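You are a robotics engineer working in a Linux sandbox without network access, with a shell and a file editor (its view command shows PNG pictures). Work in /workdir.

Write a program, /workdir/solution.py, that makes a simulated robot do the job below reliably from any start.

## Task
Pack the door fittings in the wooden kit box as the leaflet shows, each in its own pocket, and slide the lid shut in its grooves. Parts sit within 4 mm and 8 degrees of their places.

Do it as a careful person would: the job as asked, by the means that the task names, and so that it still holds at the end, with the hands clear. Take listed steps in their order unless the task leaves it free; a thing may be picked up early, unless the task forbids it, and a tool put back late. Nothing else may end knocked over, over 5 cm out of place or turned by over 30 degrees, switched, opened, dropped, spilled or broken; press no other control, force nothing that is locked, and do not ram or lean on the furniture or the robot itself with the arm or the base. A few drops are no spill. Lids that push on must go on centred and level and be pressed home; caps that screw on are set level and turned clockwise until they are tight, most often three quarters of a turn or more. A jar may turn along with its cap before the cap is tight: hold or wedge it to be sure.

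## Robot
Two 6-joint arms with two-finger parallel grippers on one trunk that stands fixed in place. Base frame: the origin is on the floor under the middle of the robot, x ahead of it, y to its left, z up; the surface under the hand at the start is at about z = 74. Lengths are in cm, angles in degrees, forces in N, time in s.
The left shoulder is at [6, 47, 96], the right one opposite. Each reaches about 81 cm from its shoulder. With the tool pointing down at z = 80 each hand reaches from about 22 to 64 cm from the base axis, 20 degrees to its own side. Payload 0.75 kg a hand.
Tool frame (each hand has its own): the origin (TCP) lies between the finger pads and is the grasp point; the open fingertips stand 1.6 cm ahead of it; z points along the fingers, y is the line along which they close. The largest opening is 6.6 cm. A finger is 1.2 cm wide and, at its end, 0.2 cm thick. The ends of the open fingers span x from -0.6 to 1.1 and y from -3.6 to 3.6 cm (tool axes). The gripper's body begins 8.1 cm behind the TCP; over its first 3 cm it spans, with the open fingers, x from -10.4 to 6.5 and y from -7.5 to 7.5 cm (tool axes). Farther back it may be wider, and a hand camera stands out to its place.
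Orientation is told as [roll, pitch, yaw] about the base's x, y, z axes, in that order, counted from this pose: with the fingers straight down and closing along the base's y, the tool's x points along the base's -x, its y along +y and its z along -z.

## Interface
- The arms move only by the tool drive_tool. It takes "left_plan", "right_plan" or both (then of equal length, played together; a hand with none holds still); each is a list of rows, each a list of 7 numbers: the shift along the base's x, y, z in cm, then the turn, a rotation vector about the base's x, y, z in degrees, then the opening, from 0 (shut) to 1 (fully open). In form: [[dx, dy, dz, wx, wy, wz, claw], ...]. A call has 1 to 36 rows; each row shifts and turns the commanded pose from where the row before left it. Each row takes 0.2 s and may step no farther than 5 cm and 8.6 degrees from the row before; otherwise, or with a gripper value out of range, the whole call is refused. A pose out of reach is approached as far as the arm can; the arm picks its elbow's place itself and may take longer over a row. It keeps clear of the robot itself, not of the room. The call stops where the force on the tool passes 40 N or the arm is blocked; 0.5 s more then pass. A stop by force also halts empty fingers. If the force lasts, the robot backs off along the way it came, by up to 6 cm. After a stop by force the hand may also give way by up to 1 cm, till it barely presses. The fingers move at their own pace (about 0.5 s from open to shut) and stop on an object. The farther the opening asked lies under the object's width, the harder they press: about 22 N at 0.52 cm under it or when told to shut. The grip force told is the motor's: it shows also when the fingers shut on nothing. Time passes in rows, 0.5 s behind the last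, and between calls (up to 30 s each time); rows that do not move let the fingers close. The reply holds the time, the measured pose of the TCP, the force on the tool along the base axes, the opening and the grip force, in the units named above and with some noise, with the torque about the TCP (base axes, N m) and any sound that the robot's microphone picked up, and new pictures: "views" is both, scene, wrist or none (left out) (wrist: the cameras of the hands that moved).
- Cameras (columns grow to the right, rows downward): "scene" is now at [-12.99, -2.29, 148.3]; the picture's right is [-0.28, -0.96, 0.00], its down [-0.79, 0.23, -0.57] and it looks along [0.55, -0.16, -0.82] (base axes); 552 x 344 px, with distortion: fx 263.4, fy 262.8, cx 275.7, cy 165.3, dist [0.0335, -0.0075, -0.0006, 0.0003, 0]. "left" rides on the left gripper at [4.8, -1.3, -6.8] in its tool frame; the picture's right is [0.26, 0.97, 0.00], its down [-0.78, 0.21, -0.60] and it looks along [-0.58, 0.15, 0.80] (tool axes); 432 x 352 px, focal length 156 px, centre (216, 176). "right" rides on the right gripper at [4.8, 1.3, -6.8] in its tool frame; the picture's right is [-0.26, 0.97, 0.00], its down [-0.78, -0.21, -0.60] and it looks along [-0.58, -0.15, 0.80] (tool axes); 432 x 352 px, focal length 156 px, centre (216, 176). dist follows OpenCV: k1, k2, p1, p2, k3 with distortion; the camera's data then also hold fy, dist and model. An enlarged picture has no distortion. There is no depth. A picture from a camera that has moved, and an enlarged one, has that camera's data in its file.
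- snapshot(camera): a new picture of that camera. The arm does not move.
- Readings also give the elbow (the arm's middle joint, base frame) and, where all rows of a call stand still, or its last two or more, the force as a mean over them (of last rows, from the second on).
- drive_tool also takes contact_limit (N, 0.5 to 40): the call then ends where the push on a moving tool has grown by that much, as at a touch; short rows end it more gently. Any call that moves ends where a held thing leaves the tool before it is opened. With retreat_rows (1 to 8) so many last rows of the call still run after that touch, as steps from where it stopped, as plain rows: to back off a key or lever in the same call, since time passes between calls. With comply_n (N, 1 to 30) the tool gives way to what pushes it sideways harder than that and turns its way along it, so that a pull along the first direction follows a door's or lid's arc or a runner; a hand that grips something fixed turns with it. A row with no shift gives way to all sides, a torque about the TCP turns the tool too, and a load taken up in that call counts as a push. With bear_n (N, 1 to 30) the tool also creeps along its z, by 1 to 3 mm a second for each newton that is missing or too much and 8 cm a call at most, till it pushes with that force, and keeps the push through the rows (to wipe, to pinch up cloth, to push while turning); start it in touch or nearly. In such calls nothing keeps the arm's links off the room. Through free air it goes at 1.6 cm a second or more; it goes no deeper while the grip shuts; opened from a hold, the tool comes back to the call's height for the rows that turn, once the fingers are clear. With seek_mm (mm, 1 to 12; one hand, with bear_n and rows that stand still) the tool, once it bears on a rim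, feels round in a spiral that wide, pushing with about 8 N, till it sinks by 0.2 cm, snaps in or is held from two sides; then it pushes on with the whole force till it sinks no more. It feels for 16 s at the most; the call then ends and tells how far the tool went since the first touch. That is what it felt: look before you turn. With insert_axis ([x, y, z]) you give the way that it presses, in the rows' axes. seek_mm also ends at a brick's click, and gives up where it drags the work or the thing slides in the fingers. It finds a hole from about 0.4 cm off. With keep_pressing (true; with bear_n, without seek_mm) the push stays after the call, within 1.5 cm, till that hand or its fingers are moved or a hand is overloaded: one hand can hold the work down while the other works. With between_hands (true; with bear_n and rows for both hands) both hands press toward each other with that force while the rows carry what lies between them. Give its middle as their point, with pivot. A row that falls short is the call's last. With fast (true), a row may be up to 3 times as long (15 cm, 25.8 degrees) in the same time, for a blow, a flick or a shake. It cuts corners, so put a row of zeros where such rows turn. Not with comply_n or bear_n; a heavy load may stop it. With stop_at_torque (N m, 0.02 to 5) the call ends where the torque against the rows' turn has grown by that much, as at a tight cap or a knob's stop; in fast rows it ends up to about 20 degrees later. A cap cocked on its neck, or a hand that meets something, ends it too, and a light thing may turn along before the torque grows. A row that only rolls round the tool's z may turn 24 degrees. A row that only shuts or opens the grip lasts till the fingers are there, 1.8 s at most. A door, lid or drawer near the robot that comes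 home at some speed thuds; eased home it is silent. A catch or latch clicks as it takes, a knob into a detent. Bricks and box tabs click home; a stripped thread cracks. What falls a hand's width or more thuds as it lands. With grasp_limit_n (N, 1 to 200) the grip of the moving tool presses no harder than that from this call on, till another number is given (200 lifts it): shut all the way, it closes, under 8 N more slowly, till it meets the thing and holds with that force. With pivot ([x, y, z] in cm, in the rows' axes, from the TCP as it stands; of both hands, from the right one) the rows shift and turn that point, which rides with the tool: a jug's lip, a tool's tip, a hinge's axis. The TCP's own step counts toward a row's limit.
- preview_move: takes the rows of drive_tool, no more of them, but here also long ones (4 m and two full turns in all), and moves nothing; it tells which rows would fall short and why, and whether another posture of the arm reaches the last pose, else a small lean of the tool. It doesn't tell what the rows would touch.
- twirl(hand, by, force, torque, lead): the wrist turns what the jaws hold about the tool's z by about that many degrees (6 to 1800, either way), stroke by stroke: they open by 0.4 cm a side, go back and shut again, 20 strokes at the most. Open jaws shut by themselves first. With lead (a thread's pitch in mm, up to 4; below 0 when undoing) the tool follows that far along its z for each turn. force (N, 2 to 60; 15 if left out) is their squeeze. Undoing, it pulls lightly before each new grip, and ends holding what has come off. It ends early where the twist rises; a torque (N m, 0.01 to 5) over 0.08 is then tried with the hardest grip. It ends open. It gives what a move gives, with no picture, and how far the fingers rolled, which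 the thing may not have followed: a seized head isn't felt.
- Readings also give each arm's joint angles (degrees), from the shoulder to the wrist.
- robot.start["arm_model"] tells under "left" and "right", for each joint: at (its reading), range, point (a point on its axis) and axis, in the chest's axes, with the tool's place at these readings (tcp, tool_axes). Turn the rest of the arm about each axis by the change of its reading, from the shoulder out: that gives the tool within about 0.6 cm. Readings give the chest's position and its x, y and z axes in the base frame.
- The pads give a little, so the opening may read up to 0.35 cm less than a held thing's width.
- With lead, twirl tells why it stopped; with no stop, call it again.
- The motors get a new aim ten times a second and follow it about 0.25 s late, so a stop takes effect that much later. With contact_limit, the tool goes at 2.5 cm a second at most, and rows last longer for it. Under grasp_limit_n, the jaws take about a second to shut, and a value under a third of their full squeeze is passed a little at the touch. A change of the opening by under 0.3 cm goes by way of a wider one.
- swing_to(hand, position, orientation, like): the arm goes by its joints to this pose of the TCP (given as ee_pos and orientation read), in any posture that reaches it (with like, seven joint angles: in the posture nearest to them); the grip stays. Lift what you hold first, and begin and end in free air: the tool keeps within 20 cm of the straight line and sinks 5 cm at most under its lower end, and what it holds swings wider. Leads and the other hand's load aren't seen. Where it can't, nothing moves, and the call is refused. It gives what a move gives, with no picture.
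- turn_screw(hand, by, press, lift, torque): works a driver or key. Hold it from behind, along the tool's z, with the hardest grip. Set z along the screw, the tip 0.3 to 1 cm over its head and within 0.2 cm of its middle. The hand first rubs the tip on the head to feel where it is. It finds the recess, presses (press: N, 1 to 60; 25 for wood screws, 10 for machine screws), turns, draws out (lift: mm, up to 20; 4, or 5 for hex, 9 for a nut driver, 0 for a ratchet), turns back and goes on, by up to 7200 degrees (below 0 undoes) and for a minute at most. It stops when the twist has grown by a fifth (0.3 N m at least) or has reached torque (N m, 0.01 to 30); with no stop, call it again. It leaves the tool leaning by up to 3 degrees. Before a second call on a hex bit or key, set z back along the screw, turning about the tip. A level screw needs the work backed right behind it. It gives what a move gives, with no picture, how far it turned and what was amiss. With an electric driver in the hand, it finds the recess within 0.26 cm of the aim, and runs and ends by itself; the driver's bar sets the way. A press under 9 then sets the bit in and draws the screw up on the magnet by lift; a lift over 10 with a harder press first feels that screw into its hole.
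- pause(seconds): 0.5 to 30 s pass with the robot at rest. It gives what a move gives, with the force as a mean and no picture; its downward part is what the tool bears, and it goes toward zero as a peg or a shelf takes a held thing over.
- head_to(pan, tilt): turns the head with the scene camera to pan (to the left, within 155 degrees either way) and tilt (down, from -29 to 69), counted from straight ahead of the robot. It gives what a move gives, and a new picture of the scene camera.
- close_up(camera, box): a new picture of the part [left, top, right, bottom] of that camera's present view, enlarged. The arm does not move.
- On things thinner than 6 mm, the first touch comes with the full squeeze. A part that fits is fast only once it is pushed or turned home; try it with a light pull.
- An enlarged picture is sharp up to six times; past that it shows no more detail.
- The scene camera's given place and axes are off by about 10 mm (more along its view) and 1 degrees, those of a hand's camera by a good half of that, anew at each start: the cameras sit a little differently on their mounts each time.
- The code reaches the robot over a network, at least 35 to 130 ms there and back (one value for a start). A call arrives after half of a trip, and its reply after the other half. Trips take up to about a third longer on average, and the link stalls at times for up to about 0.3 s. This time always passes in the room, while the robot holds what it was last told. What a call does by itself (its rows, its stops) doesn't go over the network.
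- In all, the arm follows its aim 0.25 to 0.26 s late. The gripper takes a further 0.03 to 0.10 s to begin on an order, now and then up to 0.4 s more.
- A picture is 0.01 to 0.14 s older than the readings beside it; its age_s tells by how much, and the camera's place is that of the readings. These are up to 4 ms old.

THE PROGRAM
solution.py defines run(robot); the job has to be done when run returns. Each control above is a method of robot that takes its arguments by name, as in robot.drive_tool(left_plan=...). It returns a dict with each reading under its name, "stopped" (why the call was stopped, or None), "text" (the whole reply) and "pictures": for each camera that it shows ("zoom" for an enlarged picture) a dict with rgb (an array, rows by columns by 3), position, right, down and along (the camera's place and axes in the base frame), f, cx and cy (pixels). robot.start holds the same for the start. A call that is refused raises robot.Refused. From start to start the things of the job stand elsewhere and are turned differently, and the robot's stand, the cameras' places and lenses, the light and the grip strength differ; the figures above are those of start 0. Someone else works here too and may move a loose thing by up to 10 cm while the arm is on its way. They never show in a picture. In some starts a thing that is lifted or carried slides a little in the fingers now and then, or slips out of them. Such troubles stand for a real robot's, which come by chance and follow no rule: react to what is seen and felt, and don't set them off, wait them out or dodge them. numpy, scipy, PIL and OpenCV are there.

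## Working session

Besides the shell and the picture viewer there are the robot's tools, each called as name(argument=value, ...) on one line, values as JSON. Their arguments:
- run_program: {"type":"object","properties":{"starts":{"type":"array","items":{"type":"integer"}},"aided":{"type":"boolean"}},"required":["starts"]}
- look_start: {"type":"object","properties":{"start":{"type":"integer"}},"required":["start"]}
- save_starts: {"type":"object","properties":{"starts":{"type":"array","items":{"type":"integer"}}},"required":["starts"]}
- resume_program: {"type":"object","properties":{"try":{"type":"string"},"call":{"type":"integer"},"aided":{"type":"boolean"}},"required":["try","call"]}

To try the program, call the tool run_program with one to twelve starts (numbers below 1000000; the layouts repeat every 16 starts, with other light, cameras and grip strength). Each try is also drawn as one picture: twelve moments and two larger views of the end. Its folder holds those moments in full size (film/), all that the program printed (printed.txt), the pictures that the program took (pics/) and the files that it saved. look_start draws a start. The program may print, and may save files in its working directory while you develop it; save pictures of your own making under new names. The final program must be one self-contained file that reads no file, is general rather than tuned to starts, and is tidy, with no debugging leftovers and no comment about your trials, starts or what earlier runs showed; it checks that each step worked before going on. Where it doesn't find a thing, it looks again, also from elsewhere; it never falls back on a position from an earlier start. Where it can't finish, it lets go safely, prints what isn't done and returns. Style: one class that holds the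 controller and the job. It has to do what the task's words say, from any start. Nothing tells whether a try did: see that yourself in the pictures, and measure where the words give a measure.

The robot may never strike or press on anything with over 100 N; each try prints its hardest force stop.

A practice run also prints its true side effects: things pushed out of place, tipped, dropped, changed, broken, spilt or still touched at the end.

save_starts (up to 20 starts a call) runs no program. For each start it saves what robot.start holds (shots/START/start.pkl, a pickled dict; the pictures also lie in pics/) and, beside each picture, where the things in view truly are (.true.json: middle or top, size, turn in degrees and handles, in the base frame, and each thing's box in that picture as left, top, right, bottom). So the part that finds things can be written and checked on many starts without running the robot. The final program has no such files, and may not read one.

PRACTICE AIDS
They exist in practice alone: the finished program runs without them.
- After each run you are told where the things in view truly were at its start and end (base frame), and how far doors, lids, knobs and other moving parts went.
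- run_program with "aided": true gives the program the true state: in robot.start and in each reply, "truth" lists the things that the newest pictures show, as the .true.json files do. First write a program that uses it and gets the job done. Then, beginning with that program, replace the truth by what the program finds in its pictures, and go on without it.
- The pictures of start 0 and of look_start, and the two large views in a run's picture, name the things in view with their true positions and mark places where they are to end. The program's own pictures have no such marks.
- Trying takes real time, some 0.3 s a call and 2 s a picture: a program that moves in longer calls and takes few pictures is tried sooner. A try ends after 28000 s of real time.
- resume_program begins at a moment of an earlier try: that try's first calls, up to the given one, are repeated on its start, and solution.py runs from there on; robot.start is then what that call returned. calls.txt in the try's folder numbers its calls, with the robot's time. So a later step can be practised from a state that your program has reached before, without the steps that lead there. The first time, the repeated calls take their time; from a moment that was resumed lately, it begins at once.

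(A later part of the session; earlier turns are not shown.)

resume_program(try="034_start60", call=141, aided=true)

```text
start 60: the program ran to its end; ended at 2164 s after 740 calls; force stops 0; side effects: kit disc1 on the floor; picture: runs/035_start60/film.png
truly, at the start (base frame, cm): wooden kit box middle [59.5, -11.7, 77.4], turned -83.0 degrees; sliding lid middle [36.9, -10.7, 75.2], turned -91.0 degrees; wall spacer middle [35.2, 16.1, 75.9], turned 121.0 degrees; wall spacer middle [30.9, 9.8, 75.9], turned 144.0 degrees; wall spacer middle [47.3, 22.8, 75.9], turned 111.0 degrees; wall spacer middle [41.3, 8.7, 75.9], turned 110.0 degrees; coach screw middle [38.6, 23.6, 74.6], turned 89.0 degrees; coach screw middle [42.6, 15.1, 74.6], turned 70.0 degrees; coach screw middle [67.3, 12.3, 74.6], turned -48.0 degrees; coach screw middle [46.0, 27.8, 74.6], turned -88.0 degrees; track stop middle [55.8, -34.9, 75.8], turned -31.0 degrees; track stop middle [63.6, -40.8, 75.8], turned -102.0 degrees; anti-jump disc middle [49.3, -42.9, 74.9], turned 127.0 degrees; anti-jump disc middle [31.5, -31.3, 74.9], turned -99.0 degrees; floor guide middle [37.5, -47.1, 75.7], turned 168.0 degrees; wax pot middle [41.3, -40.8, 76.3], turned 0.0 degrees
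truly, at the end (base frame, cm): wooden kit box middle [35.9, -8.4, 77.4], turned -92.0 degrees; sliding lid middle [30.8, -48.8, 75.2], turned 102.0 degrees; wall spacer middle [41.7, 2.7, 76.5], turned -25.0 degrees; wall spacer middle [41.3, -11.2, 76.5], turned -123.0 degrees; wall spacer middle [41.6, -1.9, 76.5], turned 50.0 degrees; wall spacer middle [41.4, -6.6, 76.5], turned 162.0 degrees; coach screw middle [32.4, -2.1, 76.0], turned -92.0 degrees; coach screw middle [32.5, 3.6, 76.0], turned -92.0 degrees; coach screw middle [32.3, -4.9, 76.0], turned -91.0 degrees; coach screw middle [32.5, 0.7, 76.0], turned -92.0 degrees; track stop middle [36.0, -11.2, 76.4], turned -92.0 degrees; track stop middle [35.8, -18.4, 76.4], turned 88.0 degrees; anti-jump disc middle [30.6, -9.4, 76.1], turned 163.0 degrees; floor guide middle [30.3, -19.5, 76.3], turned -92.0 degrees; wax pot middle [40.9, -18.6, 76.9], turned 69.0 degrees
Not done: the lid is not shut. Still to be packed: 1 x anti-jump disc.
Last trouble: a anti-jump disc is not to be found.
```

```bash
cd /workdir; grep -v "    fit\|settle\|sits" runs/035_start60/out.txt | cut -c1-200 | head -70
```

```text
[141 398] CK 141 pack
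[141 398] TROUBLE there is no way to grip the coach screw in ['persist', 'pack', 'pack', 'take']
[145 408]   plan_drag [65.97 10.03 76.29] tilt 42 way [-3.9  -2.25  0.  ] [0. 0. 0.]
[149 422]   drag coach screw [67.76 11.7  74.59]
[149 422]   free_up coach screw [67.76 11.7  74.59]
[150 426]   search coach screw lacking 0
[156 432]   search box lacking 0
[156 432]   search lid lacking 0
[156 432] stock box:0.3 disc:0.4 spacer:0.6 spacer:0.4 spacer:0.5 spacer:0.6 stop:0.6 stop:0.5 guide:0.2 lid:0.1 pot:0.4 screw:0.7 lacking [('anti-jump disc', 1)]
[156 432]   recover 
[156 432] CK 156 pack
[161 451]   grip coach screw at [64.03  9.59 74.59] left cost 20.0 tilt 29 final False op 1.7->0.8 held-plan [ 0.14  0.    0.14 -0.    0.3  -0.  ]
[166 461]   set_down [41.88 19.38 74.59] -120
[170 470]   grip coach screw at [41.55 18.71 74.59] left cost 1.4 tilt 7 final True op 2.5->0.8 held-plan [-0.05  0.    0.    0.   -0.07  0.  ]
[177 484]   sink screw False 3 hover [-0.27  0.28] end [ 0.42 -0.93  0.74 -1.92 -0.66  0.44] rim 0.71 lift 0.0 [0.11, -0.03] Fz -3.9 tilt 58
[182 493]   sink screw True 3 hover [ 0.18 -0.33] end [ 0.1  -0.05 -0.01 -0.24 -0.35  0.79] rim 0.71 lift 0.0 [0.42, -0.02] Fz -3.5 tilt 60
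[188 501]   inspect coach screw seated False TRUE [ 0.06 -0.02  0.  ] yaw 1 tilt 60
[194 524]   grip coach screw at [31.79 -5.99 76.08] right cost 1.5 tilt 0 final True op 1.9->0.8 held-plan [-0.11  0.    0.08  0.   -0.07  0.  ]
[201 539]   sink screw False 3 hover [-0.36 -0.12] end [ 0.15  0.4   0.36  0.99 -0.31  0.19] rim 0.71 lift 0.0 [0.24, 0.18] Fz -6.0 tilt 62
[206 549]   sink screw False 3 hover [-0.25 -0.32] end [ 0.32  0.36  0.47  0.64 -0.3   0.22] rim 0.71 lift 0.0 [0.16, 0.0] Fz -3.3 tilt 62
[211 559]   sink screw False 3 hover [-0.14 -0.22] end [ 0.3   0.49  0.46  0.9  -0.73 -0.13] rim 0.71 lift 0.0 [0.1, 0.08] Fz -5.6 tilt 62
[216 568]   sink screw True 3 hover [-0.2  -0.11] end [ 0.24  0.13  0.01  0.62 -0.05 -0.59] rim 0.71 lift 0.0 [0.5, 0.14] Fz -4.8 tilt 61
[222 575]   inspect coach screw seated True TRUE [0.02 0.02 0.  ] yaw -1 tilt 60
[222 575] CK 222 pack
[226 585]   grip floor guide at [ 47.13 -33.48  75.7 ] right cost 0.9 tilt 0 final True op 2.2->0.53 held-plan [-0.05  0.   -0.03  0.   -0.06  0.  ]
[233 597]   sink guide True 3 hover [-0.15 -0.07] end [ 0.06 -0.    0.05  0.06 -0.24  0.14] rim 1.35 lift 0.0 [0.99, 0.48] Fz 11.9 tilt 0
[239 602]   inspect floor guide seated True TRUE [-0.01 -0.01 -0.05] yaw 0 tilt 0
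[239 602] CK 239 pack
[243 612]   grip anti-jump disc at [ 49.39 -43.08  74.91] right cost 0.1 tilt 0 final True op 5.1->3.2 held-plan [ 0.19  0.   -0.03  0.    0.25  0.  ]
[249 622]   sink disc True 2 hover [-0.18 -0.23] end [ 0.1   0.15  0.05 -0.25  0.07 -0.06] rim 0.78 lift 0.0 [0.44] Fz 6.8 tilt 2
[255 628]   inspect anti-jump disc seated True TRUE [-0.12  0.03 -0.03] yaw -106 tilt 0
[255 628] CK 255 pack
[264 663]   search anti-jump disc lacking 1
[264 663] TROUBLE a anti-jump disc is not to be found in ['persist', 'pack', 'pack', 'next_part']
[272 669]   search box lacking 0
[272 669]   search lid lacking 0
[272 669] stock box:0.4 spacer:0.6 spacer:0.4 spacer:0.5 spacer:0.6 stop:0.6 stop:0.5 lid:0.1 pot:0.3 lacking [('anti-jump disc', 1)]
[272 669]   recover 
[272 669] CK 272 pack
[282 716]   search anti-jump disc lacking 1
[282 716] TROUBLE a anti-jump disc is not to be found in ['persist', 'pack', 'pack', 'next_part']
[290 722]   search box lacking 0
[290 722]   search lid lacking 0
[290 722] stock box:0.4 spacer:0.6 spacer:0.4 spacer:0.5 spacer:0.6 stop:0.6 stop:0.5 lid:0.1 pot:0.3 lacking [('anti-jump disc', 1)]
[290 722]   recover 
[290 722] CK 290 pack
[300 767]   search anti-jump disc lacking 1
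[300 767] TROUBLE a anti-jump disc is not to be found in ['persist', 'pack', 'pack', 'next_part']
[308 773]   search box lacking 0
[308 773]   search lid lacking 0
[308 773] stock box:0.4 spacer:0.6 spacer:0.4 spacer:0.5 spacer:0.6 stop:0.6 stop:0.5 lid:0.1 pot:0.3 lacking [('anti-jump disc', 1)]
[308 773]   recover 
[308 773] CK 308 pack
[318 817]   search anti-jump disc lacking 1
[318 817] TROUBLE a anti-jump disc is not to be found in ['persist', 'pack', 'pack', 'next_part']
[326 823]   search box lacking 0
[326 823]   search lid lacking 0
[326 823] stock box:0.4 spacer:0.6 spacer:0.4 spacer:0.5 spacer:0.6 stop:0.6 stop:0.5 lid:0.1 pot:0.3 lacking [('anti-jump disc', 1)]
[326 823]   recover 
[326 823] CK 326 pack
[336 867]   search anti-jump disc lacking 1
[336 867] TROUBLE a anti-jump disc is not to be found in ['persist', 'pack', 'pack', 'next_part']
[344 873]   search box lacking 0
[344 873]   search lid lacking 0
[344 873] stock box:0.4 spacer:0.6 spacer:0.4 spacer:0.5 spacer:0.6 stop:0.6 stop:0.5 lid:0.1 pot:0.3 lacking [('anti-jump disc', 1)]
[344 873]   recover 
[344 873] CK 344 pack
[353 914]   search anti-jump disc lacking 0
[353 914] TROUBLE there is no way to grip the anti-jump disc in ['persist', 'pack', 'pack', 'take']
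[357 921] TROUBLE the anti-jump disc is not where it was in ['g', 'free_up', 'examine', 'sight']
```

```bash
cd /workdir; echo '{}' > dev.json; cat src/a_geometry.py src/b_shapes.py src/c_things.py
```

```text
"""Packs the door fittings into the kit box as the leaflet shows and slides the lid shut.

Lengths are in cm and angles in degrees. Poses are 4 x 4 matrices.
"""
import contextlib
import copy

import cv2
import numpy as np
from scipy import ndimage
from scipy.optimize import least_squares
from scipy.spatial import ConvexHull
from scipy.spatial.transform import Rotation

TABLE_Z = 74.0
UP = np.array([0.0, 0.0, 1.0])


# ---------------------------------------------------------------- geometry

def rot(vector):
    return Rotation.from_rotvec(np.radians(vector)).as_matrix()


def rotvec(matrix):
    return np.degrees(Rotation.from_matrix(matrix[:3, :3]).as_rotvec())


def frame(place=(0, 0, 0), axes=None):
    pose = np.eye(4)
    pose[:3, 3] = place
    if axes is not None:
        pose[:3, :3] = axes
    return pose


def flat(x, y, z, yaw):
    return frame((x, y, z), rot((0, 0, yaw)))


def inv(pose):
    return frame(-pose[:3, :3].T @ pose[:3, 3], pose[:3, :3].T)


def carry(pose, points):
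    return np.asarray(points, float) @ pose[:3, :3].T + pose[:3, 3]


def shifted(pose, shift):
    return frame(pose[:3, 3] + shift, pose[:3, :3])


def nudged(pose, step):
    """The pose shifted by step[:3] and turned about its own origin by step[3:]."""
    return frame(pose[:3, 3] + step[:3], rot(step[3:]) @ pose[:3, :3])


def gap(goal, pose):
    """The step that nudges pose onto goal."""
    return np.r_[goal[:3, 3] - pose[:3, 3], rotvec(goal[:3, :3] @ pose[:3, :3].T)]


def spread_about(pivot, pose, sizes):
    """Nudges of a pose, as columns, that come of shifts along and turns about the axes of a pivot."""
    shifts, turns = pivot[:3, :3] * sizes[:3], pivot[:3, :3] * sizes[3:]
    swings = np.cross(np.radians(turns.T), pose[:3, 3] - pivot[:3, 3]).T
    return np.block([[shifts, swings], [np.zeros((3, 3)), turns]])


def heading(vector):
    return np.degrees(np.arctan2(vector[1], vector[0]))


def yaw_of(pose):
    return heading(pose[:3, 0])


def angle_between(a, b):
    return np.degrees(np.arccos(np.clip(np.dot(a, b) / norm(a) / norm(b), -1, 1)))


def turned_by(poses, pose):
    """The angles by which many poses are turned from one."""
    return np.degrees(np.arccos(np.clip((np.einsum('...ij,ij', poses[..., :3, :3], pose[:3, :3]) - 1) / 2, -1, 1)))


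def wrap(angle, period=360.0):
    return (angle + period / 2) % period - period / 2


def norm(vectors):
    return np.linalg.norm(vectors, axis=-1)


def unit(vectors):
    return vectors / np.maximum(norm(vectors), 1e-9)[..., None]


def circle(x, y, radius, corners=32, phase=0.0):
    turn = np.radians(phase) + np.arange(corners) * 2 * np.pi / corners
    return np.c_[x + radius * np.cos(turn), y + radius * np.sin(turn)]


def rectangle(x0, x1, y0, y1):
    return np.array([[x0, y0], [x1, y0], [x1, y1], [x0, y1]], float)


def prism(outline, z0, z1):
    return np.vstack([np.c_[outline, np.full(len(outline), z)] for z in (z0, z1)])


def block(x0, x1, y0, y1, z0, z1):
    return prism(rectangle(x0, x1, y0, y1), z0, z1)


def bevelled(x0, x1, y0, y1, z0, z1, bevel):
    return np.vstack([block(x0 + x, x1 - x, y0 + y, y1 - y, z0 + z, z1 - z) for x, y, z in bevel * (1 - np.eye(3))])


def turned(profile, corners=24, phase=0.0):
    """Corners of a round piece about z, from pairs of (z, radius)."""
    return np.vstack([np.c_[circle(0, 0, r, corners, phase), np.full(corners, z)] for z, r in profile])


def dotted(segments, spacing):
    """Points spread along line segments, and the direction at each."""
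    points, ways = [], []
    for a, b in segments:
        count = max(1, int(round(norm(b - a) / spacing)))
        points.append(a + np.outer((np.arange(count) + 0.5) / count, b - a))
        ways.append(np.tile(unit(b - a), (count, 1)))
    return np.vstack(points), np.vstack(ways)


# ---------------------------------------------------------------- shapes of the things

# Brightness and warmth (red less blue) of upper faces, the table being (1, 0).
LOOKS = {'table': (1.0, 0.0), 'wood': (1.25, 0.72), 'foam': (0.88, -0.08), 'black': (0.3, 0.0),
         'white': (1.75, 0.15), 'yellow': (0.95, 1.3), 'red': (0.5, 0.65), 'metal': (1.5, 0.0),
         'walnut': (0.6, 0.35), 'finger': (0.15, 0.02), 'hole': (0.04, 0.0), 'unknown': (np.nan, np.nan)}
SIDE_SHADE = 0.45


class Solid:
    """A convex piece of one material."""

    def __init__(self, corners, look):
        hull = ConvexHull(corners)
        self.corners = corners[hull.vertices]
        self.planes = np.unique(hull.equations.round(6), axis=0)
        self.look = np.array(LOOKS[look])
        self.middle = (corners.min(0) + corners.max(0)) / 2
        self.radius = norm(corners - self.middle).max()
        self.segments = []
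        for face, near in enumerate(hull.neighbors):
            for k, other in enumerate(near):
                if other > face and hull.equations[face, :3] @ hull.equations[other, :3] < 0.9995:
                    self.segments.append(corners[np.delete(hull.simplices[face], k)])

    def cast(self, origin, rays, up):
        """Distance to the solid along each ray, and its look there."""
        depth, look = np.full(len(rays), np.inf), np.zeros((len(rays), 2))
        to_middle = self.middle - origin
        near = np.flatnonzero(to_middle @ to_middle - (rays @ to_middle) ** 2 < self.radius ** 2)
        if len(near):
            slope = rays[near] @ self.planes[:, :3].T
            slope[np.abs(slope) < 1e-9] = 1e-9
            reach = -(self.planes[:, :3] @ origin + self.planes[:, 3]) / slope
            entry = np.where(slope < 0, reach, -np.inf)
            first, last = entry.max(1), np.where(slope > 0, reach, np.inf).min(1)
            depth[near] = np.where((first < last) & (last > 0), np.maximum(first, 0), np.inf)
            facing = np.clip(self.planes[entry.argmax(1), :3] @ up, 0, 1)
            look[near] = np.outer(SIDE_SHADE + (1 - SIDE_SHADE) * facing, self.look)
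        return depth, look

    def tops(self, pose, spots):
        """The height of the solid's upper face over each spot of the table, or zero."""
        normals = self.planes[:, :3] @ pose[:3, :3].T
        rises = np.where(np.abs(normals[:, 2]) < 1e-4, 1e-4, normals[:, 2])
        levels = (normals @ pose[:3, 3] - self.planes[:, 3] - spots @ normals[:, :2].T) / rises
        upper, lower = levels[:, rises > 0].min(1), levels[:, rises < 0].max(1)
        return np.where(upper >= lower, upper, 0)

    def holds(self, points, margin):
        return (points @ self.planes[:, :3].T + self.planes[:, 3]).max(-1) < -margin


class Foam:
    """The insert of the box: a slab with pockets, each an outline and the height of its floor."""
    CELL = 0.015

    def __init__(self, half_x, half_y, top, bottom, pockets):
        self.half, self.top, self.bottom = np.array([half_x, half_y]), top, bottom
        self.corners = block(-half_x, half_x, -half_y, half_y, bottom, top)
        self.floors = np.full((int(2 * half_y / self.CELL), int(2 * half_x / self.CELL)), top, np.float32)
        self.segments = []
        for outline, floor in sorted(pockets, key=lambda pocket: -pocket[1]):
            cells = np.round(((outline + self.half) / self.CELL - 0.5) * 16).astype(np.int32)
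            cv2.fillPoly(self.floors, [cells], floor, shift=4)
        for outline, z in [(o, z) for o, floor in pockets for z in (top, floor)] + [
                (rectangle(-half_x, half_x, -half_y, half_y), top)]:
            ring = np.c_[outline, np.full(len(outline), z)]
            self.segments += list(zip(ring, np.roll(ring, -1, 0)))

    def floor_at(self, points):
        cells = ((points[..., :2] + self.half) / self.CELL).astype(int)
        rows, columns = self.floors.shape
        return self.floors[np.clip(cells[..., 1], 0, rows - 1), np.clip(cells[..., 0], 0, columns - 1)]

    def tops(self, pose, spots):
        own = (spots - pose[:2, 3]) @ pose[:2, :2]
        return np.where((np.abs(own) < self.half).all(1), pose[2, 3] + self.floor_at(own), 0)

    def cast(self, origin, rays, up):
        fall = np.maximum(-rays[:, 2], 1e-6)
        entry = (origin[2] - self.top) / fall
        over = (np.abs(origin[:2] + rays[:, :2] * entry[:, None]) < self.half).all(1)
        depth, look = np.where(over, entry, np.inf), np.tile(LOOKS['foam'], (len(rays), 1))
        sunk = np.flatnonzero(over)
        sunk = sunk[self.floor_at(origin + rays[sunk] * entry[sunk, None]) < self.top - 0.01]
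        if len(sunk):
            heights = np.linspace(self.top, self.bottom - 0.01, 41)
            reach = (origin[2] - heights) / fall[sunk, None]
            floors = self.floor_at(origin + rays[sunk, None] * reach[..., None])
            step, each = np.maximum((heights < floors).argmax(1), 1), np.arange(len(sunk))
            wall = floors[each, step] > floors[each, step - 1] + 0.01
            depth[sunk] = reach[each, step]
            look[sunk] *= np.where(wall, 0.35, 0.9)[:, None]
            look[sunk[~wall & (floors[each, step] < self.bottom + 0.01)]] = 0.85 * np.array(LOOKS['wood'])
        return depth, look


class Shape:
    """A rigid thing made of pieces, with points along its edges to be matched in pictures.

    The edges of bare pieces are not matched. A shiny thing may look lighter or darker than its ground.
    """

    def __init__(self, pieces, spacing, bare=(), shiny=False):
        self.pieces, self.shiny = list(pieces) + list(bare), shiny
        self.points, self.ways = dotted([s for piece in pieces for s in piece.segments], spacing)
        self.corners = np.vstack([piece.corners for piece in pieces])


def cast(scene, origin, rays):
    """What rays from one point meet first in a scene, a list of (shape, pose)."""
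    depth, look = np.full(len(rays), np.inf), np.tile(LOOKS['table'], (len(rays), 1))
    for shape, pose in scene:
        own_origin, own_rays = carry(inv(pose), origin), rays @ pose[:3, :3]
        for piece in shape.pieces:
            reach, seen = piece.cast(own_origin, own_rays, pose[2, :3])
            nearer = reach < depth
            depth[nearer], look[nearer] = reach[nearer], seen[nearer]
    return depth, look


BOX_TOP, LEDGE, FOAM_TOP, FLOOR = 6.86, 5.57, 2.0, 0.67
LID_HOME = 17.9
SPACER_SPOTS = [(-11.2 + 4.6 * i, 5.5) for i in range(4)]
DISC_SPOTS = [(1.2, -5.3), (6.3, -5.3)]
SCREW_SPOTS = [-11.8 + 2.8 * i for i in range(4)]
RACK_SPOTS = [-5.14 + 3.43 * i for i in range(4)]
PINCH = np.array([0.35, 0.0, 1.35])
SLACK = 0.6


def box_shape():
    """The box about the middle of its base: x along it, y towards its back wall."""
    pockets = [(circle(x, y, 1.36), FLOOR) for x, y in SPACER_SPOTS]
    pockets += [(circle(x, y, 1.76), 1.26) for x, y in DISC_SPOTS]
    pockets += [(circle(10.0, 5.3, 1.61), FLOOR), (rectangle(10.04, 12.56, -7.46, -2.94), FLOOR),
                (rectangle(-13.6, -1.63, -4.58, -1.83), 0.88)]
    stop = np.array([[-1.86, -1.26], [1.86, -1.26], [1.86, -0.78], [2.88, -0.78],
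                     [2.88, 0.78], [1.86, 0.78], [1.86, 1.26], [-1.86, 1.26]])
    pockets += [(stop + [2.2, 0.2], FLOOR), (stop * [-1, 1] + [10.4, 0.2], FLOOR)]
    for x in SCREW_SPOTS:
        pockets += [(rectangle(x - 0.515, x + 0.515, -1.83, 0.38), 1.54),
                    (rectangle(x - 0.515, x + 0.515, -6.74, -4.58), 1.54),
                    (rectangle(x - 0.88, x + 0.88, -7.54, -6.74), 1.1)]
    walls = [block(-14, 14, 8.5, 9.4, 0, BOX_TOP), block(-14, 14, -9.4, -8.5, 0, LEDGE)]
    for side in (1, -1):
        walls += [block(14 * side, 15 * side, -9.4, 9.4, 0, LEDGE),
                  block(14.55 * side, 15 * side, -9.4, 9.4, LEDGE, BOX_TOP),
                  block(14 * side, 14.55 * side, -6.6, 9.4, LEDGE, BOX_TOP)]
    return Shape([Solid(wall, 'wood') for wall in walls] + [Foam(14, 8.5, FOAM_TOP, FLOOR, pockets)], 0.3)


def lid_shape():
    corner = np.array([[14.45, 8.42], [13.97, 8.9]])
    board = np.vstack([corner, corner[::-1] * [-1, 1], -corner, -corner[::-1] * [-1, 1]])
    return Shape([Solid(prism(board, 0, 0.6), 'wood'), Solid(block(-4.9, 4.9, -0.8, 0.8, 0.6, 2.4), 'walnut')], 0.3)


def rack_shape():
    """The screw rest: two bars with a slot for each screw, its head towards -y."""
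    blocks = [(-7.3, 7.3, -4.85, 4.8, 0, 0.6), (-7.3, 7.3, -4.85, -4.05, 0.6, 2), (-7.3, 7.3, -4.05, -3.25, 0.6, 1.1),
              (-7.3, 7.3, -3.25, -1.2, 0.6, 1.54), (-7.3, 7.3, 1.8, 3.87, 0.6, 1.54), (-7.3, 7.3, 3.87, 4.8, 0.6, 2)]
    for half, y0, y1, floor in ((0.88, -4.05, -3.25, 1.1), (0.515, -3.25, -1.2, 1.54), (0.515, 1.8, 3.87, 1.54)):
        ribs = np.r_[-7.3, np.add.outer(RACK_SPOTS, (-half, half)).ravel(), 7.3].reshape(-1, 2)
        blocks += [(x0, x1, y0, y1, floor, 2) for x0, x1 in ribs]
    return Shape([Solid(block(*sizes), 'wood') for sizes in blocks], 0.25)


def screw_shape():
    pieces = [turned([(-3.8, 0.82), (-3.22, 0.82)], 6), turned([(-3.22, 0.445), (-0.5, 0.445)], 12, 15),
              turned([(-0.5, 0.4), (3.08, 0.4), (3.8, 0.03)], 12, 15)]
    return Shape([Solid(piece[:, [0, 2, 1]], 'black') for piece in pieces], 0.15)


def guide_shape():
    fin = np.vstack([block(-0.29, 0.29, -2.16, 2.16, -1.3, 1.6), block(-0.19, 0.19, -2.06, 2.06, -1.3, 1.7)])
    pieces = [Solid(block(-1.2, 1.2, -2.2, 2.2, -1.7, -1.3), 'metal'), Solid(fin, 'metal')]
    holes = [Solid(prism(circle(0.78 * side, 1.2 * side, 0.225, 16), -1.7, -1.295), 'hole') for side in (1, -1)]
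    return Shape(pieces + holes, 0.15, shiny=True)


def disc_shape():
    return Shape([Solid(turned([(-0.9, 1.6), (-0.78, 1.705), (0.78, 1.705), (0.9, 1.61)], 32), 'white'),
                  Solid(turned([(-0.905, 0.296), (0.905, 0.296)], 12), 'black')], 0.15)


def stop_shape():
    body = [bevelled(-2.3, 1.29, y0, y1, -1.8, top, 0.065)
            for y0, y1, top in ((-1.2, 1.2, -0.18), (-1.2, -0.37, 1.8), (0.37, 1.2, 1.8))]
    bumper = turned([(1.29, 0.705), (2.0, 0.705), (2.3, 0.51)], 16)[:, [2, 0, 1]] - 0.9 * UP
    return Shape([Solid(piece, 'black') for piece in body] + [Solid(bumper, 'red')], 0.15)


def wax_shape():
    return Shape([Solid(turned([(-2.3, 1.4), (-2.14, 1.55), (0.5, 1.55), (1.0, 1.05)], 32), 'yellow'),
                  Solid(turned([(1.0, 1.052), (2.21, 1.052), (2.3, 0.96)], 24), 'black')], 0.15)


def spacer_shape():
    return Shape([Solid(turned([(-1.9, 1.19), (-1.79, 1.303), (1.79, 1.303), (1.9, 1.19)], 24), 'black'),
                  Solid(turned([(-1.905, 0.548), (1.905, 0.548)], 16), 'hole')], 0.15)


def finger_section(z):
    """The corners of a finger's cut at a place along the tool; y counts outward from the gap."""
    x0, x1, outer = (np.interp(z, (-8, -5, -2, 1.49), values) for values in (
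        (-3.0, -2.54, -1.43, -0.14), (2.7, 2.14, 1.51, 0.84), (3.0, 2.96, 1.76, 0.18)))
    return np.c_[rectangle(x0, x1, 0.104 * (1.5 - z), outer), np.full(4, z)]


def fingers_shape(opening):
    ring = circle(1.43, -5.14, 1.4, 12)
    knuckle = np.vstack([np.c_[ring[:, 0], np.full(12, y), ring[:, 1]] for y in (0.6, 2.7)] + [finger_section(-8)])
    blades = [np.vstack([finger_section(z) for z in ends]) for ends in ((1.49, -2), (-2, -5))]

    def pair(corners, look):
        return [Solid((corners + [0, opening / 2, 0]) * [1, side, 1], look) for side in (1, -1)]

    return Shape(pair(blades[0], 'finger') + pair(blades[1], 'finger'), 0.12, bare=pair(knuckle, 'unknown'))


def hand_points():
    """Points on the shut hand's lower skin, and the way that each goes for a centimetre of opening."""
    cuts = [finger_section(z) for z in (1.49, 1.0, 0.4, -0.3, -1.1, -2, -3, -4, -5, -6.4)]
    finger = np.vstack(cuts + [(cut[2:3] + cut[3:]) / 2 for cut in cuts])
    body = []
    for x0, x1, half, z in ((-3.8, 3.8, 8.0, -7.5), (4.0, 7.0, 2.8, -6.2), (-10.9, -4.5, 2.8, -7.5),
                            (-10.9, 4.5, 2.8, -12.5), (-3.8, 3.8, 8.0, -11.5)):
        rim = np.c_[rectangle(x0, x1, -half, half), np.full(4, z)]
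        body += [rim, dotted(zip(rim, np.roll(rim, 1, 0)), 1.0 if z > -10 else 3.0)[0]]
    points = np.vstack([finger, finger * [1, -1, 1]] + body)
    ways = np.zeros_like(points)
    ways[:2 * len(finger), 1] = np.repeat([0.5, -0.5], len(finger))
    return points, ways


HAND_POINTS, HAND_WAYS = hand_points()
HAND_BULK = Shape([Solid(block(*sizes), 'unknown') for sizes in (
    (-4, 4, -8, 8, -13, -7), (-11.5, 7.5, -3.5, 3.5, -14, -5), (-4.5, 4.5, -4.5, 4.5, -24, -13))], 9.0)
FOREARM_BULK = Shape([Solid(block(-32, 3, -4, 4, -4, 4), 'unknown')], 9.0)
PLATFORM_EDGE, PLATFORM_TOP = 17.2, 83.5
PLATFORM = Shape([Solid(block(-10, PLATFORM_EDGE + 2.1, -61.5, 61.5, 77.3, PLATFORM_TOP), 'unknown')], 9.0)


def hand_at(openings):
    return HAND_POINTS + np.multiply.outer(openings, HAND_WAYS)


class Kind:
    """A sort of thing: its shape, how it may be gripped, how it can lie, and the turns that leave it as it was.

    A pinch is a point, the line along which the fingers close there, the width, and a cost.
    The first rest is the usual one.
    """

    def __init__(self, name, shape, pinches=(), rests=((0, 0, 0),), turns=((0, 0, 0),), axis=None):
        self.name, self.shape, self.axis = name, shape, axis
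        self.turns = np.array([frame(axes=rot(turn)) for turn in turns])
        if axis == 2:
            self.turns = np.array([flat(0, 0, 0, yaw) @ turn for turn in self.turns for yaw in range(0, 360, 15)])
        self.rests = [frame(-UP * (shape.corners @ rot(rest)[2]).min(), rot(rest)) for rest in rests]
        self.radius = norm(shape.corners[:, :2]).max()
        self.small = self.radius < 5
        grips = [(self.grip(point, line * side, swing), width, cost)
                 for point, line, width, cost in pinches for side in ((1,) if axis == 2 else (1, -1))
                 for swing in (range(-180, 180, 10) if len(rests) > 1 else range(-60, 61, 10))]
        if axis == 1:
            grips = [(shifted(grip, -grip[:3, 2] * sunk), width, cost + 4 * sunk) for grip, width, cost in grips
                     if (sunk := self.sunk(grip, width)) < 0.5]
        grips = [grip for grip in grips if not self.fouls(*grip[:2])]
        self.grips, self.widths, self.costs = (np.array([grip[k] for grip in grips]) for k in range(3))

    @staticmethod
    def grip(point, line, swing):
        """The tool's pose in the thing's frame when it pinches a point."""
        along = rot(line * swing) @ unit(line * line[2] - UP)
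        axes = np.c_[np.cross(line, along), line, along]
        return frame(point - axes @ PINCH, axes)

    def sunk(self, grip, width):
        """How far a grip must draw back for the fingertips just to touch the table."""
        tool = self.rests[0] @ grip
        return max((carry(tool, hand_at(width + SLACK))[:, 2].min() + 0.17) / tool[2, 2], 0)

    def fouls(self, grip, width):
        points = carry(grip, hand_at(width + 0.2))
        return any(piece.holds(points, 0.03).any() for piece in self.shape.pieces if isinstance(piece, Solid))

    def yaws(self, pose, step):
        """The turns about the upright, a step apart, that make the thing look different from its present pose."""
        if self.axis == 2:
            return range(0, 1 if abs(pose[2, 2]) > 0.98 else 180 if len(self.turns) > 24 else 360, step)
        return range(0, 360 // len(self.turns) if pose[2, 2] > 0.98 else 360, step)

    def levelled(self, pose):
        """The same pose, spun about the thing's own round axis till its x lies level."""
        if self.axis is None or abs(pose[2, self.axis]) > 0.98:
            return pose
        axis = pose[:3, self.axis]
        x = unit(np.cross(axis, UP))
        return frame(pose[:3, 3], np.c_[x, axis, np.cross(x, axis)] if self.axis == 1 else
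                     np.c_[x, np.cross(axis, x), axis])


X, Y = np.eye(3)[:2]
HALF_TURN = ((0, 0, 0), (0, 0, 180))
FLIP = ((0, 0, 0), (180, 0, 0))
ON_SIDE = ((0, 0, 0), (90, 0, 0))
BOX = Kind('box', box_shape(), [((x, y, z - 1.5), Y, 0.9, abs(x)) for x in (-1.5, 0, 1.5)
                                for y, z in ((-8.95, LEDGE), (8.95, BOX_TOP))])
LID = Kind('lid', lid_shape(), [((0, 0, 1.2), Y, 1.6, 0)], turns=HALF_TURN)
RACK = Kind('screw rest', rack_shape())
SCREW = Kind('coach screw', screw_shape(), axis=1, rests=((-2.2, 0, 0),), pinches=[
    (rot((0, roll, 0)) @ (0, y, -0.25), rot((0, roll, 0)) @ X, 0.85, 0.8 * abs(y - 0.4))
    for y in (-2.1, -1.2, -0.3, 0.4, 1.3, 2.2) for roll in (-35, -28, -20, -10, 0, 10, 20, 28, 35)])
GUIDE = Kind('floor guide', guide_shape(), turns=HALF_TURN, rests=((0, 0, 0), (0, 107, 0)),
             pinches=[((0, 0, 0.5), X, 0.5, 0), ((0, 0, 1.0), X, 0.5, 0.5), ((0, 0, 0.6), Y, 4.4, 2.0)])
DISC = Kind('anti-jump disc', disc_shape(), [((0, 0, 0.3), X, 3.4, 0)], ON_SIDE, FLIP, axis=2)
STOP = Kind('track stop', stop_shape(), rests=((0, 0, 0), (90, 0, 0), (-90, 0, 0), (0, -90, 0), (180, 0, 0)),
            pinches=[((-0.5, 0, 0.2), Y, 2.4, 0), ((-0.5, 0.75, 0.8), X, 3.6, 2.0), ((-0.5, -0.75, 0.8), X, 3.6, 2.0)])
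WAX = Kind('wax pot', wax_shape(), [((0, 0, -0.2), X, 3.1, 0), ((0, 0, 1.55), X, 2.14, 1.0)],
           ON_SIDE + ((180, 0, 0),), axis=2)
SPACER = Kind('wall spacer', spacer_shape(), [((0, 0, 0.2), X, 2.6, 0), ((0, 0, 0.9), X, 2.6, 0.5)],
              ON_SIDE, FLIP, axis=2)

# The seats of the parts in the box, in the order of the leaflet.
SEATS = ([(SCREW, flat(x, -3.64, 2.0, 0)) for x in SCREW_SPOTS]
         + [(GUIDE, flat(11.3, -5.2, 2.35, 0))] + [(DISC, flat(x, y, 2.13, 0)) for x, y in DISC_SPOTS]
         + [(STOP, flat(2.7, 0.2, 2.45, 0)), (STOP, flat(9.9, 0.2, 2.45, 180))]
         + [(WAX, flat(10.0, 5.3, 2.95, 0))] + [(SPACER, flat(x, y, 2.55, 0)) for x, y in SPACER_SPOTS])
LARGE, SMALL = (LID, BOX, RACK), (WAX, DISC, STOP, SPACER, SCREW, GUIDE)


class Thing:
    """A thing on the table. What is packed has a seat, its pose in the box. Snags are mishaps in the hand."""

    def __init__(self, kind, pose):
        self.kind, self.pose, self.seat, self.snags = kind, pose, None, 0

    @property
    def place(self):
        return self.pose[:3, 3]

    @property
    def corners(self):
        return carry(self.pose, self.kind.shape.corners)
```

```bash
cd /workdir; cat src/h_control.py src/i_survey.py; sed -n 58,128p src/k_job.py
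```

```text
# ---------------------------------------------------------------- the controller and the job

class Trouble(Exception):
    """A step did not go as it should."""


def eased(length, pace):
    """The parts of a way that are done after each row, with a gentle start and a gentler end."""
    done = [0.0]
    while done[-1] < length:
        done.append(done[-1] + min(pace, 0.4 * pace + done[-1], 0.55 * (length - done[-1]) + 0.06 * pace))
    return np.minimum(np.array(done[1:] or [1.0]) / max(length, 1e-9), 1.0)


class KitPacker:
    """Drives the robot through the job."""
    MOST_MISHAPS = 40

    def __init__(self, robot):
        self.robot = robot
        self.left, self.right = self.arms = [Arm(side, robot.start) for side in ('left', 'right')]
        self.panorama = self.whole = self.table = self.picture = self.stand = self.stuck = None
        self.clutter = Chart((0, 0), (1, 1), 1, TABLE_Z)
        self.things, self.missed, self.refuted, self.shunned, self.mishaps = [], [], [], [], []
        self.scene_error, self.border, self.upset = np.eye(4), -np.inf, False
        self.setbacks = (Trouble, robot.Refused, ValueError, IndexError, cv2.error)

    def only(self, kind):
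        for thing in self.things:
            if thing.kind is kind:
                return thing
        raise Trouble(f'the {kind.name} is not to be seen')

    def other(self, arm):
        return self.right if arm is self.left else self.left

    @property
    def box(self):
        return self.only(BOX)

    @property
    def lid(self):
        return self.only(LID)

    # ------------------------------------------------------------ moving

    def send(self, arm, aims, look=False, **options):
        """Leads the arm's aim through rows of joints. Returns the robot's last reply."""
        rows, poses = [], arm.forward(np.vstack([arm.aim, aims]))
        for here, there in zip(poses, poses[1:]):
            step = gap(there, here)
            parts = int(max(norm(step[:3]) / 4.95, norm(step[3:]) / 8.5)) + 1
            rows += [[*map(float, step / parts), arm.claw]] * parts
        arm.aim = aims[-1]
        for first in range(0, len(rows), 36):
            views = 'wrist' if look and first + 36 >= len(rows) else 'none'
            reply = self.robot.drive_tool(**{arm.side + '_plan': rows[first:first + 36]}, views=views, **options)
            for each in self.arms:
                each.read(reply)
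            if reply['stopped']:
                arm.aim = arm.joints + arm.sag(arm.joints)
                break
        self.picture = reply['pictures'].get(arm.side)
        return reply

    def follow(self, arm, path, free=True, opening=None, **options):
        """Takes the true joints along a path, leading each by its friction.

        Unless the way is free, something may hold the tool back. The jaws go to a new opening first.
        """
        left_at, ways, aims = arm.joints, np.zeros(6), []
        if opening is not None and abs(opening - 6.6 * arm.claw) > 0.05:
            arm.claw, aims = min(opening / 6.6, 1.0), [arm.aim] * 3
        for joints in path - arm.offsets:
            moving = np.abs(joints - left_at) > STILL
            ways = np.where(moving, np.sign(joints - left_at), ways)
            left_at = np.where(moving, joints, left_at)
            aims.append(joints + arm.sag(joints) + ways * arm.play(joints))
        start = arm.joints
        stopped = self.send(arm, np.array(aims), **options)['stopped']
        if stopped:
            raise Trouble(stopped)
        if free:
            arm.reckon_aim(np.where(np.abs(arm.joints - start) > STILL, ways, 0))

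    def shove(self, arm, shift):
        """Carries a move a little further. No joint is led anew, so that none turns back."""
        stopped = self.send(arm, arm.inverse(shifted(arm.forward(arm.aim), shift)[None]))['stopped']
        if stopped:
            raise Trouble(stopped)

    def line(self, arm, goal, pace=3.0, start=None):
        """True joints along the straight way of the tool to a pose."""
        start = arm.pose if start is None else start
        step = gap(goal, start)
        parts = eased(max(norm(step[:3]), 0.56 * norm(step[3:])), pace)
        return arm.inverse(np.array([arm.drawn_in(nudged(start, part * step)) for part in parts]))

    def arc(self, arm, goal, start):
        """True joints along the way on which they all turn evenly and the tool does not dip."""
        ends = arm.inverse(np.array([start, goal]))
        sketch = arm.forward(ends[0] + np.outer(np.linspace(0, 1, 13), ends[1] - ends[0]))
        steps = np.array([gap(b, a) for a, b in zip(sketch, sketch[1:])])
        parts = eased(12 * max(norm(steps[:, :3]).max(), 0.56 * norm(steps[:, 3:]).max()), 4.3)
        poses = arm.forward(ends[0] + np.outer(parts, ends[1] - ends[0]))
        poses[:, 2, 3] = start[2, 3] + parts * (goal[2, 3] - start[2, 3])
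        return arm.inverse(np.array([arm.drawn_in(self.aloft(arm, pose)) for pose in poses]))

    def aloft(self, arm, pose):
        """A tool pose raised till the hand and its load clear all that stands on the table."""
        tops = [thing.corners[:, 2].max() for thing in self.things if thing.kind is LID and thing is not arm.load]
        height = max(tops + [TABLE_Z + BOX_TOP]) + (1.6 if arm.load is None or arm.load.kind.small else 3.6)
        return shifted(pose, UP * max(height - arm.skin(pose)[:, 2].min(), 0))

    def swing(self, arm, goal, start):
        """True joints along an arc, for which the arm draws in as far as it must to pass the leaflets."""
        tall = self.clutter.with_values(grown(self.clutter.values > TABLE_Z + 20, 2 / self.clutter.cell))
        start, goal = arm.drawn_in(start), arm.drawn_in(goal)
        for stretch in np.arange(1, 0.6, -0.04):
            first, last = arm.drawn_in(start, stretch), arm.drawn_in(goal, stretch)
            path = self.arc(arm, last, first)
            if not any(tall.at(arm.skin(pose)).any() for pose in arm.forward(path)):
                break
        before, after = ([self.line(arm, b, start=a)] * int(norm(gap(b, a)) > 0.01)
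                         for a, b in ((start, first), (last, goal)))
        return np.vstack(before + [path] + after)

    def travel(self, arm, goal, **options):
        """Takes the tool up, over and down to a pose."""
        start, over = self.aloft(arm, arm.pose), self.aloft(arm, goal)
        legs = [self.line(arm, start)] if start[2, 3] > arm.pose[2, 3] + 0.3 else []
        legs.append(self.swing(arm, over, start))
        if over[2, 3] > goal[2, 3] + 0.01:
            legs.append(self.line(arm, goal, start=over))
        self.follow(arm, np.vstack(legs), **options)

    def settle(self, arm, goal, within):
        """Corrects small misses of a pose, till they are within those given for the tool's axes or it is held up."""
        above = np.inf
        for _ in range(3):
            miss = gap(goal, arm.pose)
            if (np.abs(miss[:3] @ goal[:3, :3]) < within).all() or miss[2] < -0.8:
                return
            if 0.1 < 0.7 * above < -miss[2] or (miss[2] < 0 and arm.force[2] > 13):
                return
            above = -miss[2] if miss[2] < -0.1 else np.inf
            self.follow(arm, self.line(arm, goal, 1.5))

    def set_opening(self, arm, opening):
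        """Moves the jaws while the arm pushes in no direction."""
        arm.claw = float(np.clip(opening / 6.6, 0, 1))
        return self.send(arm, np.array([arm.joints + arm.sag(arm.joints)] * 2))

    def park(self, arm):
        """Takes a hand out of the way, and out of the scene camera's view of the table."""
        place = (20, 48, 106) if arm is self.left else (-4, -86, 103)
        if norm(arm.pose[:3, 3] - place) > 4:
            self.travel(arm, frame(place, tool_axes(heading(place - arm.shoulder))))

    # ------------------------------------------------------------ looking

    def look(self, arm):
        """The hand camera's view, from the picture that came with the last move or from a new one."""
        if self.picture is None:
            self.send(arm, np.array([arm.aim]), look=True)
        picture, self.picture = self.picture, None
        return View(picture, arm.camera)

    def look_closer(self, arm, wide, point, zoom):
        """An enlarged picture around a point of a wide view."""
        half = wide.size / (2 * zoom)
        middle = np.clip(wide.project(point), half, wide.size - half)
        box = [int(round(edge)) for edge in np.r_[middle - half, middle + half]]
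        return View(self.robot.close_up(camera=arm.side, box=box)['pictures']['zoom'], wide.pose)

    def backdrop(self, arm, thing, correction=np.eye(4)):
        """The shapes and poses of all that may hide a thing from a hand camera, or stand behind it."""
        scene = [(other.kind.shape, correction @ other.pose) for other in self.things
                 if other is not thing and other is not arm.load and norm(other.place - thing.place) < 26]
        if arm.load not in (None, thing):
            scene.append((arm.load.kind.shape, arm.pose @ arm.held))
        return scene + [(fingers_shape(arm.opening), arm.pose)]

    def overview(self):
        """A sharp view of the work table, pieced together from enlarged pictures of the scene camera."""
        for arm in self.arms:
            self.park(arm)
        wide = self.panorama = View(self.robot.head_to(pan=-14, tilt=50)['pictures']['scene'])
        pixels = np.clip(wide.project(block(22, 80, -54, 50, TABLE_Z, TABLE_Z + 4)), 0, wide.size)
        (left, top), (right, bottom) = pixels.min(0), pixels.max(0)
        focal, size = 3 * wide.focal[0], 3 * wide.size
        rgb = soft = wide.redrawn(focal, size)
        columns, rows = np.linspace(left, right, 3), np.linspace(top, bottom, 3)
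        for x0, x1 in zip(columns, columns[1:]):
            for y0, y1 in zip(rows, rows[1:]):
                box = np.clip([x0 - 3, y0 - 3, x1 + 3, y1 + 3], 0, np.tile(wide.size, 2))
                reply = self.robot.close_up(camera='scene', box=[int(edge) for edge in box])
                sharp = View(reply['pictures']['zoom'], wide.pose).redrawn(focal, size)
                shown = grown(sharp[..., 0] > 0, -3)
                sharp *= blurred(soft, shown, 30) / (blurred(sharp, shown, 30) + 0.1)
                rgb = np.where(shown[..., None], sharp, rgb)
        return View({'rgb': rgb, 'f': focal, 'cx': size[0] / 2, 'cy': size[1] / 2}, wide.pose @ self.scene_error)

    def watch(self, points):
        """An enlarged view of some points from the scene camera."""
        pose = self.panorama.pose @ self.scene_error
        pixels = self.panorama.project(carry(self.panorama.pose @ inv(pose), points))
        box = np.clip(np.r_[pixels.min(0) - 7, pixels.max(0) + 7], 0, np.tile(self.panorama.size, 2))
        reply = self.robot.close_up(camera='scene', box=[int(edge) for edge in box])
        return View(reply['pictures']['zoom'], pose)

    def surroundings(self, thing):
        """The shapes and poses of all that may hide a thing from the scene camera, or stand behind it."""
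        scene = [(other.kind.shape, other.pose) for other in self.things
                 if other is not thing and norm(other.place - thing.place) < (12 if other.kind.small else 30)]
        return scene + self.left.shapes() + self.right.shapes() + [(PLATFORM, np.eye(4))]

    def measure(self, view, thing, sizes):
        """Corrects a large thing's pose from a view of the scene camera."""
        fit = Fit([view], thing.kind.shape, thing.pose, spread_about(frame(thing.place), thing.pose, sizes),
                  self.surroundings(thing))
        if fit.share < 0.45 or fit.found < (12 if fit.share > 0.8 else 40):
            raise Trouble(f'the {thing.kind.name} is not where it was')
        thing.pose = fit.pose

    def check_unmoved(self, thing):
        """Makes sure with the scene camera that a large thing still stands where it did."""
        pose, corners = thing.pose, thing.corners
        self.measure(self.watch(corners), thing, (0.6, 0.6, 0.1, 0.2, 0.2, 2))
        moved, thing.pose = norm(thing.corners - corners).max(), pose
        if moved > 0.4:
            raise Trouble(f'the {thing.kind.name} has been moved')

    def align(self, view, things):
        """Learns how the scene camera truly sits, from things whose poses the hand cameras have measured."""
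        fits = [Fit([view.around(thing.corners, 60)], thing.kind.shape, seen,
                    spread_about(view.pose, seen, (1, 1, 1.5, 1, 1, 1))) for thing, seen in things]
        floor = np.diag(np.repeat([0.05, 0.1], 3) ** 2)
        weights = [np.linalg.inv(np.linalg.cholesky(4 * np.linalg.inv(fit.information + np.eye(6)) + floor))
                   for fit in fits]

        def misses(error):
            change = view.pose @ inv(nudged(view.pose, error))
            return np.concatenate([error / 1.5] + [weight @ gap(change @ thing.pose, fit.pose)
                                                   for (thing, _), fit, weight in zip(things, fits, weights)])

        error = least_squares(misses, np.zeros(6), loss='soft_l1').x
        self.scene_error = inv(view.pose) @ nudged(view.pose, error)

    def lacking(self, kind):
        wanted = sum(other is kind for other, _ in SEATS) if kind.small else 1
        return wanted - sum(thing.kind is kind for thing in self.things)

    def doubt(self, kind, place):
        """How unlikely a thing is at a place: beyond the yellow line, far back, or where it was sought in vain."""
        beyond = max(self.border - 6 - place[1], 0) + max(place[0] - 72, 0)
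        in_vain = sum(other is kind and norm(spot - place) < 2.5 for other, spot in self.refuted)
        return (0.035 * beyond + 0.17 * in_vain) * kind.small

    def take_stock(self, top, kinds, any_way_up=False):
        """Checks the known things of some kinds against a view, and looks for those that are lacking."""
        def explain(thing):
            top.explain(thing.kind.shape, thing.pose, thing.kind is RACK or any_way_up and not thing.kind.small)

        for thing in self.things:
            if thing.kind.small <= kinds[0].small and (thing.kind not in kinds or thing.seat is not None):
                explain(thing)
        for group in [kinds] if kinds[0].small else zip(kinds):
            for thing in [thing for thing in self.things if thing.kind in group and thing.seat is None]:
                if top.hides(thing) or top.confirms(thing):
                    explain(thing)
                else:
                    self.things.remove(thing)
            self.things += top.find([kind for kind in group for _ in range(self.lacking(kind))], self.doubt, any_way_up)
        if not self.lacking(BOX):
            self.move_box(self.box.pose)

    def move_box(self, pose):
        """Takes note of where the box stands. The parts in it go along with it."""
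        self.box.pose = flat(*pose[:2, 3], TABLE_Z, yaw_of(pose))
        for thing in self.things:
            if thing.seat is not None:
                thing.pose = self.box.pose @ thing.seat

    def chart(self):
        """Maps what stands in the hands' way besides the known things."""
        for thing in self.things:
            self.whole.explain(thing.kind.shape, thing.pose)
        self.table = self.whole.with_values(self.whole.table)
        self.clutter = self.whole.with_values(self.whole.heights())
        self.clutter.values[(np.abs(self.clutter.spots()) < (PLATFORM_EDGE, 61.5)).all(-1)] = PLATFORM_TOP

    def survey(self, parts=True, any_way_up=False):
        """Takes stock of the whole table with the scene camera. Returns the view."""
        view = self.overview()
        self.whole = TopView(view, (8, -125), (90, 58), 0.25)
        if self.whole.line.any():
            self.border = np.median(self.whole.points[self.whole.line][:, 1])
        self.take_stock(self.whole, LARGE)
        if parts:
            top = TopView(view, (18, -68), (84, 52), 0.15, self.whole.with_values(self.whole.table))
            self.take_stock(top, SMALL, any_way_up)
        self.chart()
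        for kind in (BOX, LID):
            self.search(kind)
        return view

    def search(self, kind, places=None):
        """Looks down from the hands' cameras, at one place after another, till nothing of a kind is lacking."""
        everywhere = [(50, 38), (40, -6), (58, 20), (58, -30), (36, -42), (33, 22), (58, -4), (58, -50)]
        for place in places or sorted(everywhere, key=lambda place: (place[1] > 10) != (kind in (SCREW, SPACER))):
            if not self.lacking(kind):
                break
            arm = self.left if place[1] > 0 else self.right
            self.park(self.other(arm))
            middle = np.array(place[:2])
            way = unit(middle - arm.shoulder[:2])
            tool = frame((*(middle - 3 * way), 90 if kind.small else 104), tool_axes(heading(way)))
            self.travel(arm, arm.drawn_in(tool), opening=6.6, look=True)
            half, cell = (18, 0.15) if kind.small else (40, 0.25)
            top = TopView(self.look(arm), middle - (half, half + 10), middle + half, cell, self.table)
            top.explain(fingers_shape(arm.opening), arm.pose, margin=60)
            self.take_stock(top, (kind,), True)
            self.chart()
        cost, spot = min(spots, key=lambda spot: spot[0])
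        if cost > 100:
            raise Trouble('there is no room for the lid')
        return spot

    def shift_box(self, goal):
        """Slides the box over the table by its nearer wall, aiming a little beyond the goal since the arm gives."""
        for attempt in range(5):
            miss = gap(goal, self.box.pose)
            if (np.abs(miss[[0, 1, 5]]) < (1.5, 2.5, 3.5 + 1.5 * attempt)).all():
                return
            give = np.array([0.5, 0.5, 0, 0, 0, 5 if norm(miss[:2]) < 4 else 0])
            beyond = nudged(goal, np.clip(miss, -give, give))
            arm = self.take(self.box, self.site(self.box, [goal], half=32)).arm
            self.follow(arm, self.line(arm, shifted(beyond @ inv(arm.held), 0.1 * UP), 1.5), free=False)
            self.let_go(arm, look=True)
            self.move_box(self.box.pose)
            self.find_box(arm, self.look(arm), 3)
        raise Trouble('the box does not come along')

    def make_room(self):
        """Moves the parts that are in the way, sets the lid aside and draws the box within reach of both arms."""
        for _ in range(10):
            station, swept = self.packing_station()
            aside = self.gaps(swept)[self.lid] > (0.3 if self.stand is None else -0.5) and not self.lid_propped()
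            spot = self.lid.pose if aside else self.lid_spot(swept)
            areas = [swept, carry(spot, LID.shape.corners)]
            blockers = [thing for area in areas[:2 - aside] for thing, room in self.gaps(area).items()
                        if thing.kind.small and room < 0.6 and not self.under_lid(thing)]
            if blockers:
                self.move_aside(blockers[0], areas)
            elif not aside:
                move = self.take(self.lid, self.site(self.lid, [spot], half=32))
                self.set_down(move.arm, move.goal)
            else:
                self.shift_box(station)
                self.stand = station
                return self.survey()
        raise Trouble('there is no room to draw the box near')

    # ------------------------------------------------------------ packing

    def find_box(self, arm, wide, doubt=1.0):
        """The box as a hand's camera sees it."""
        seen = self.sight(arm, self.box, wide, doubt)
        self.move_box(seen)
        return seen

    def aim_at(self, arm, seat, doubt=0.3):
        """Looks at the box and the load. Returns the tool's pose for the part seated, and the height to let go at."""
        thing, wide = arm.load, self.look(arm)
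        seen = self.find_box(arm, wide, doubt)
        self.check_grip(arm, wide)
        goals, lifts = self.box.pose @ seat @ thing.kind.turns, (0.0, 0.15, 0.3, 0.45)
        goals = goals[turned_by(goals, thing.pose) < turned_by(goals, thing.pose).min() + 20]
        site = Site([arm], np.array([[shifted(goal, lift * UP) for goal in goals] for lift in lifts]),
                    inv(arm.held)[None], np.array([arm.opening]), self.ground(thing, goals[0, :3, 3], 16))
        usable = np.flatnonzero(np.isfinite(site.costs[0, :, 0]))
        if not len(usable):
            raise Trouble(f'the {thing.kind.name} lies badly in the fingers')
        lift = lifts[usable[0]]
        return seen @ inv(self.box.pose) @ shifted(site.pose(0, usable[0], 0), -lift * UP) @ inv(arm.held), lift

    def hover(self, arm, tool, height):
        """Brings the tool down to a height over a pose, and takes a picture."""
        low = shifted(tool, UP * height)
        start = shifted(arm.pose, UP * max(low[2, 3] + 0.7 - arm.pose[2, 3], 0))
        above = arm.drawn_in(shifted(low, UP * (start[2, 3] - low[2, 3])))
        legs = [self.line(arm, start, 1.5)] if start[2, 3] > arm.pose[2, 3] else []
        self.follow(arm, np.vstack(legs + [self.line(arm, above, 2.0, start), self.line(arm, low, 1.2, above)]),
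                    look=True)
```

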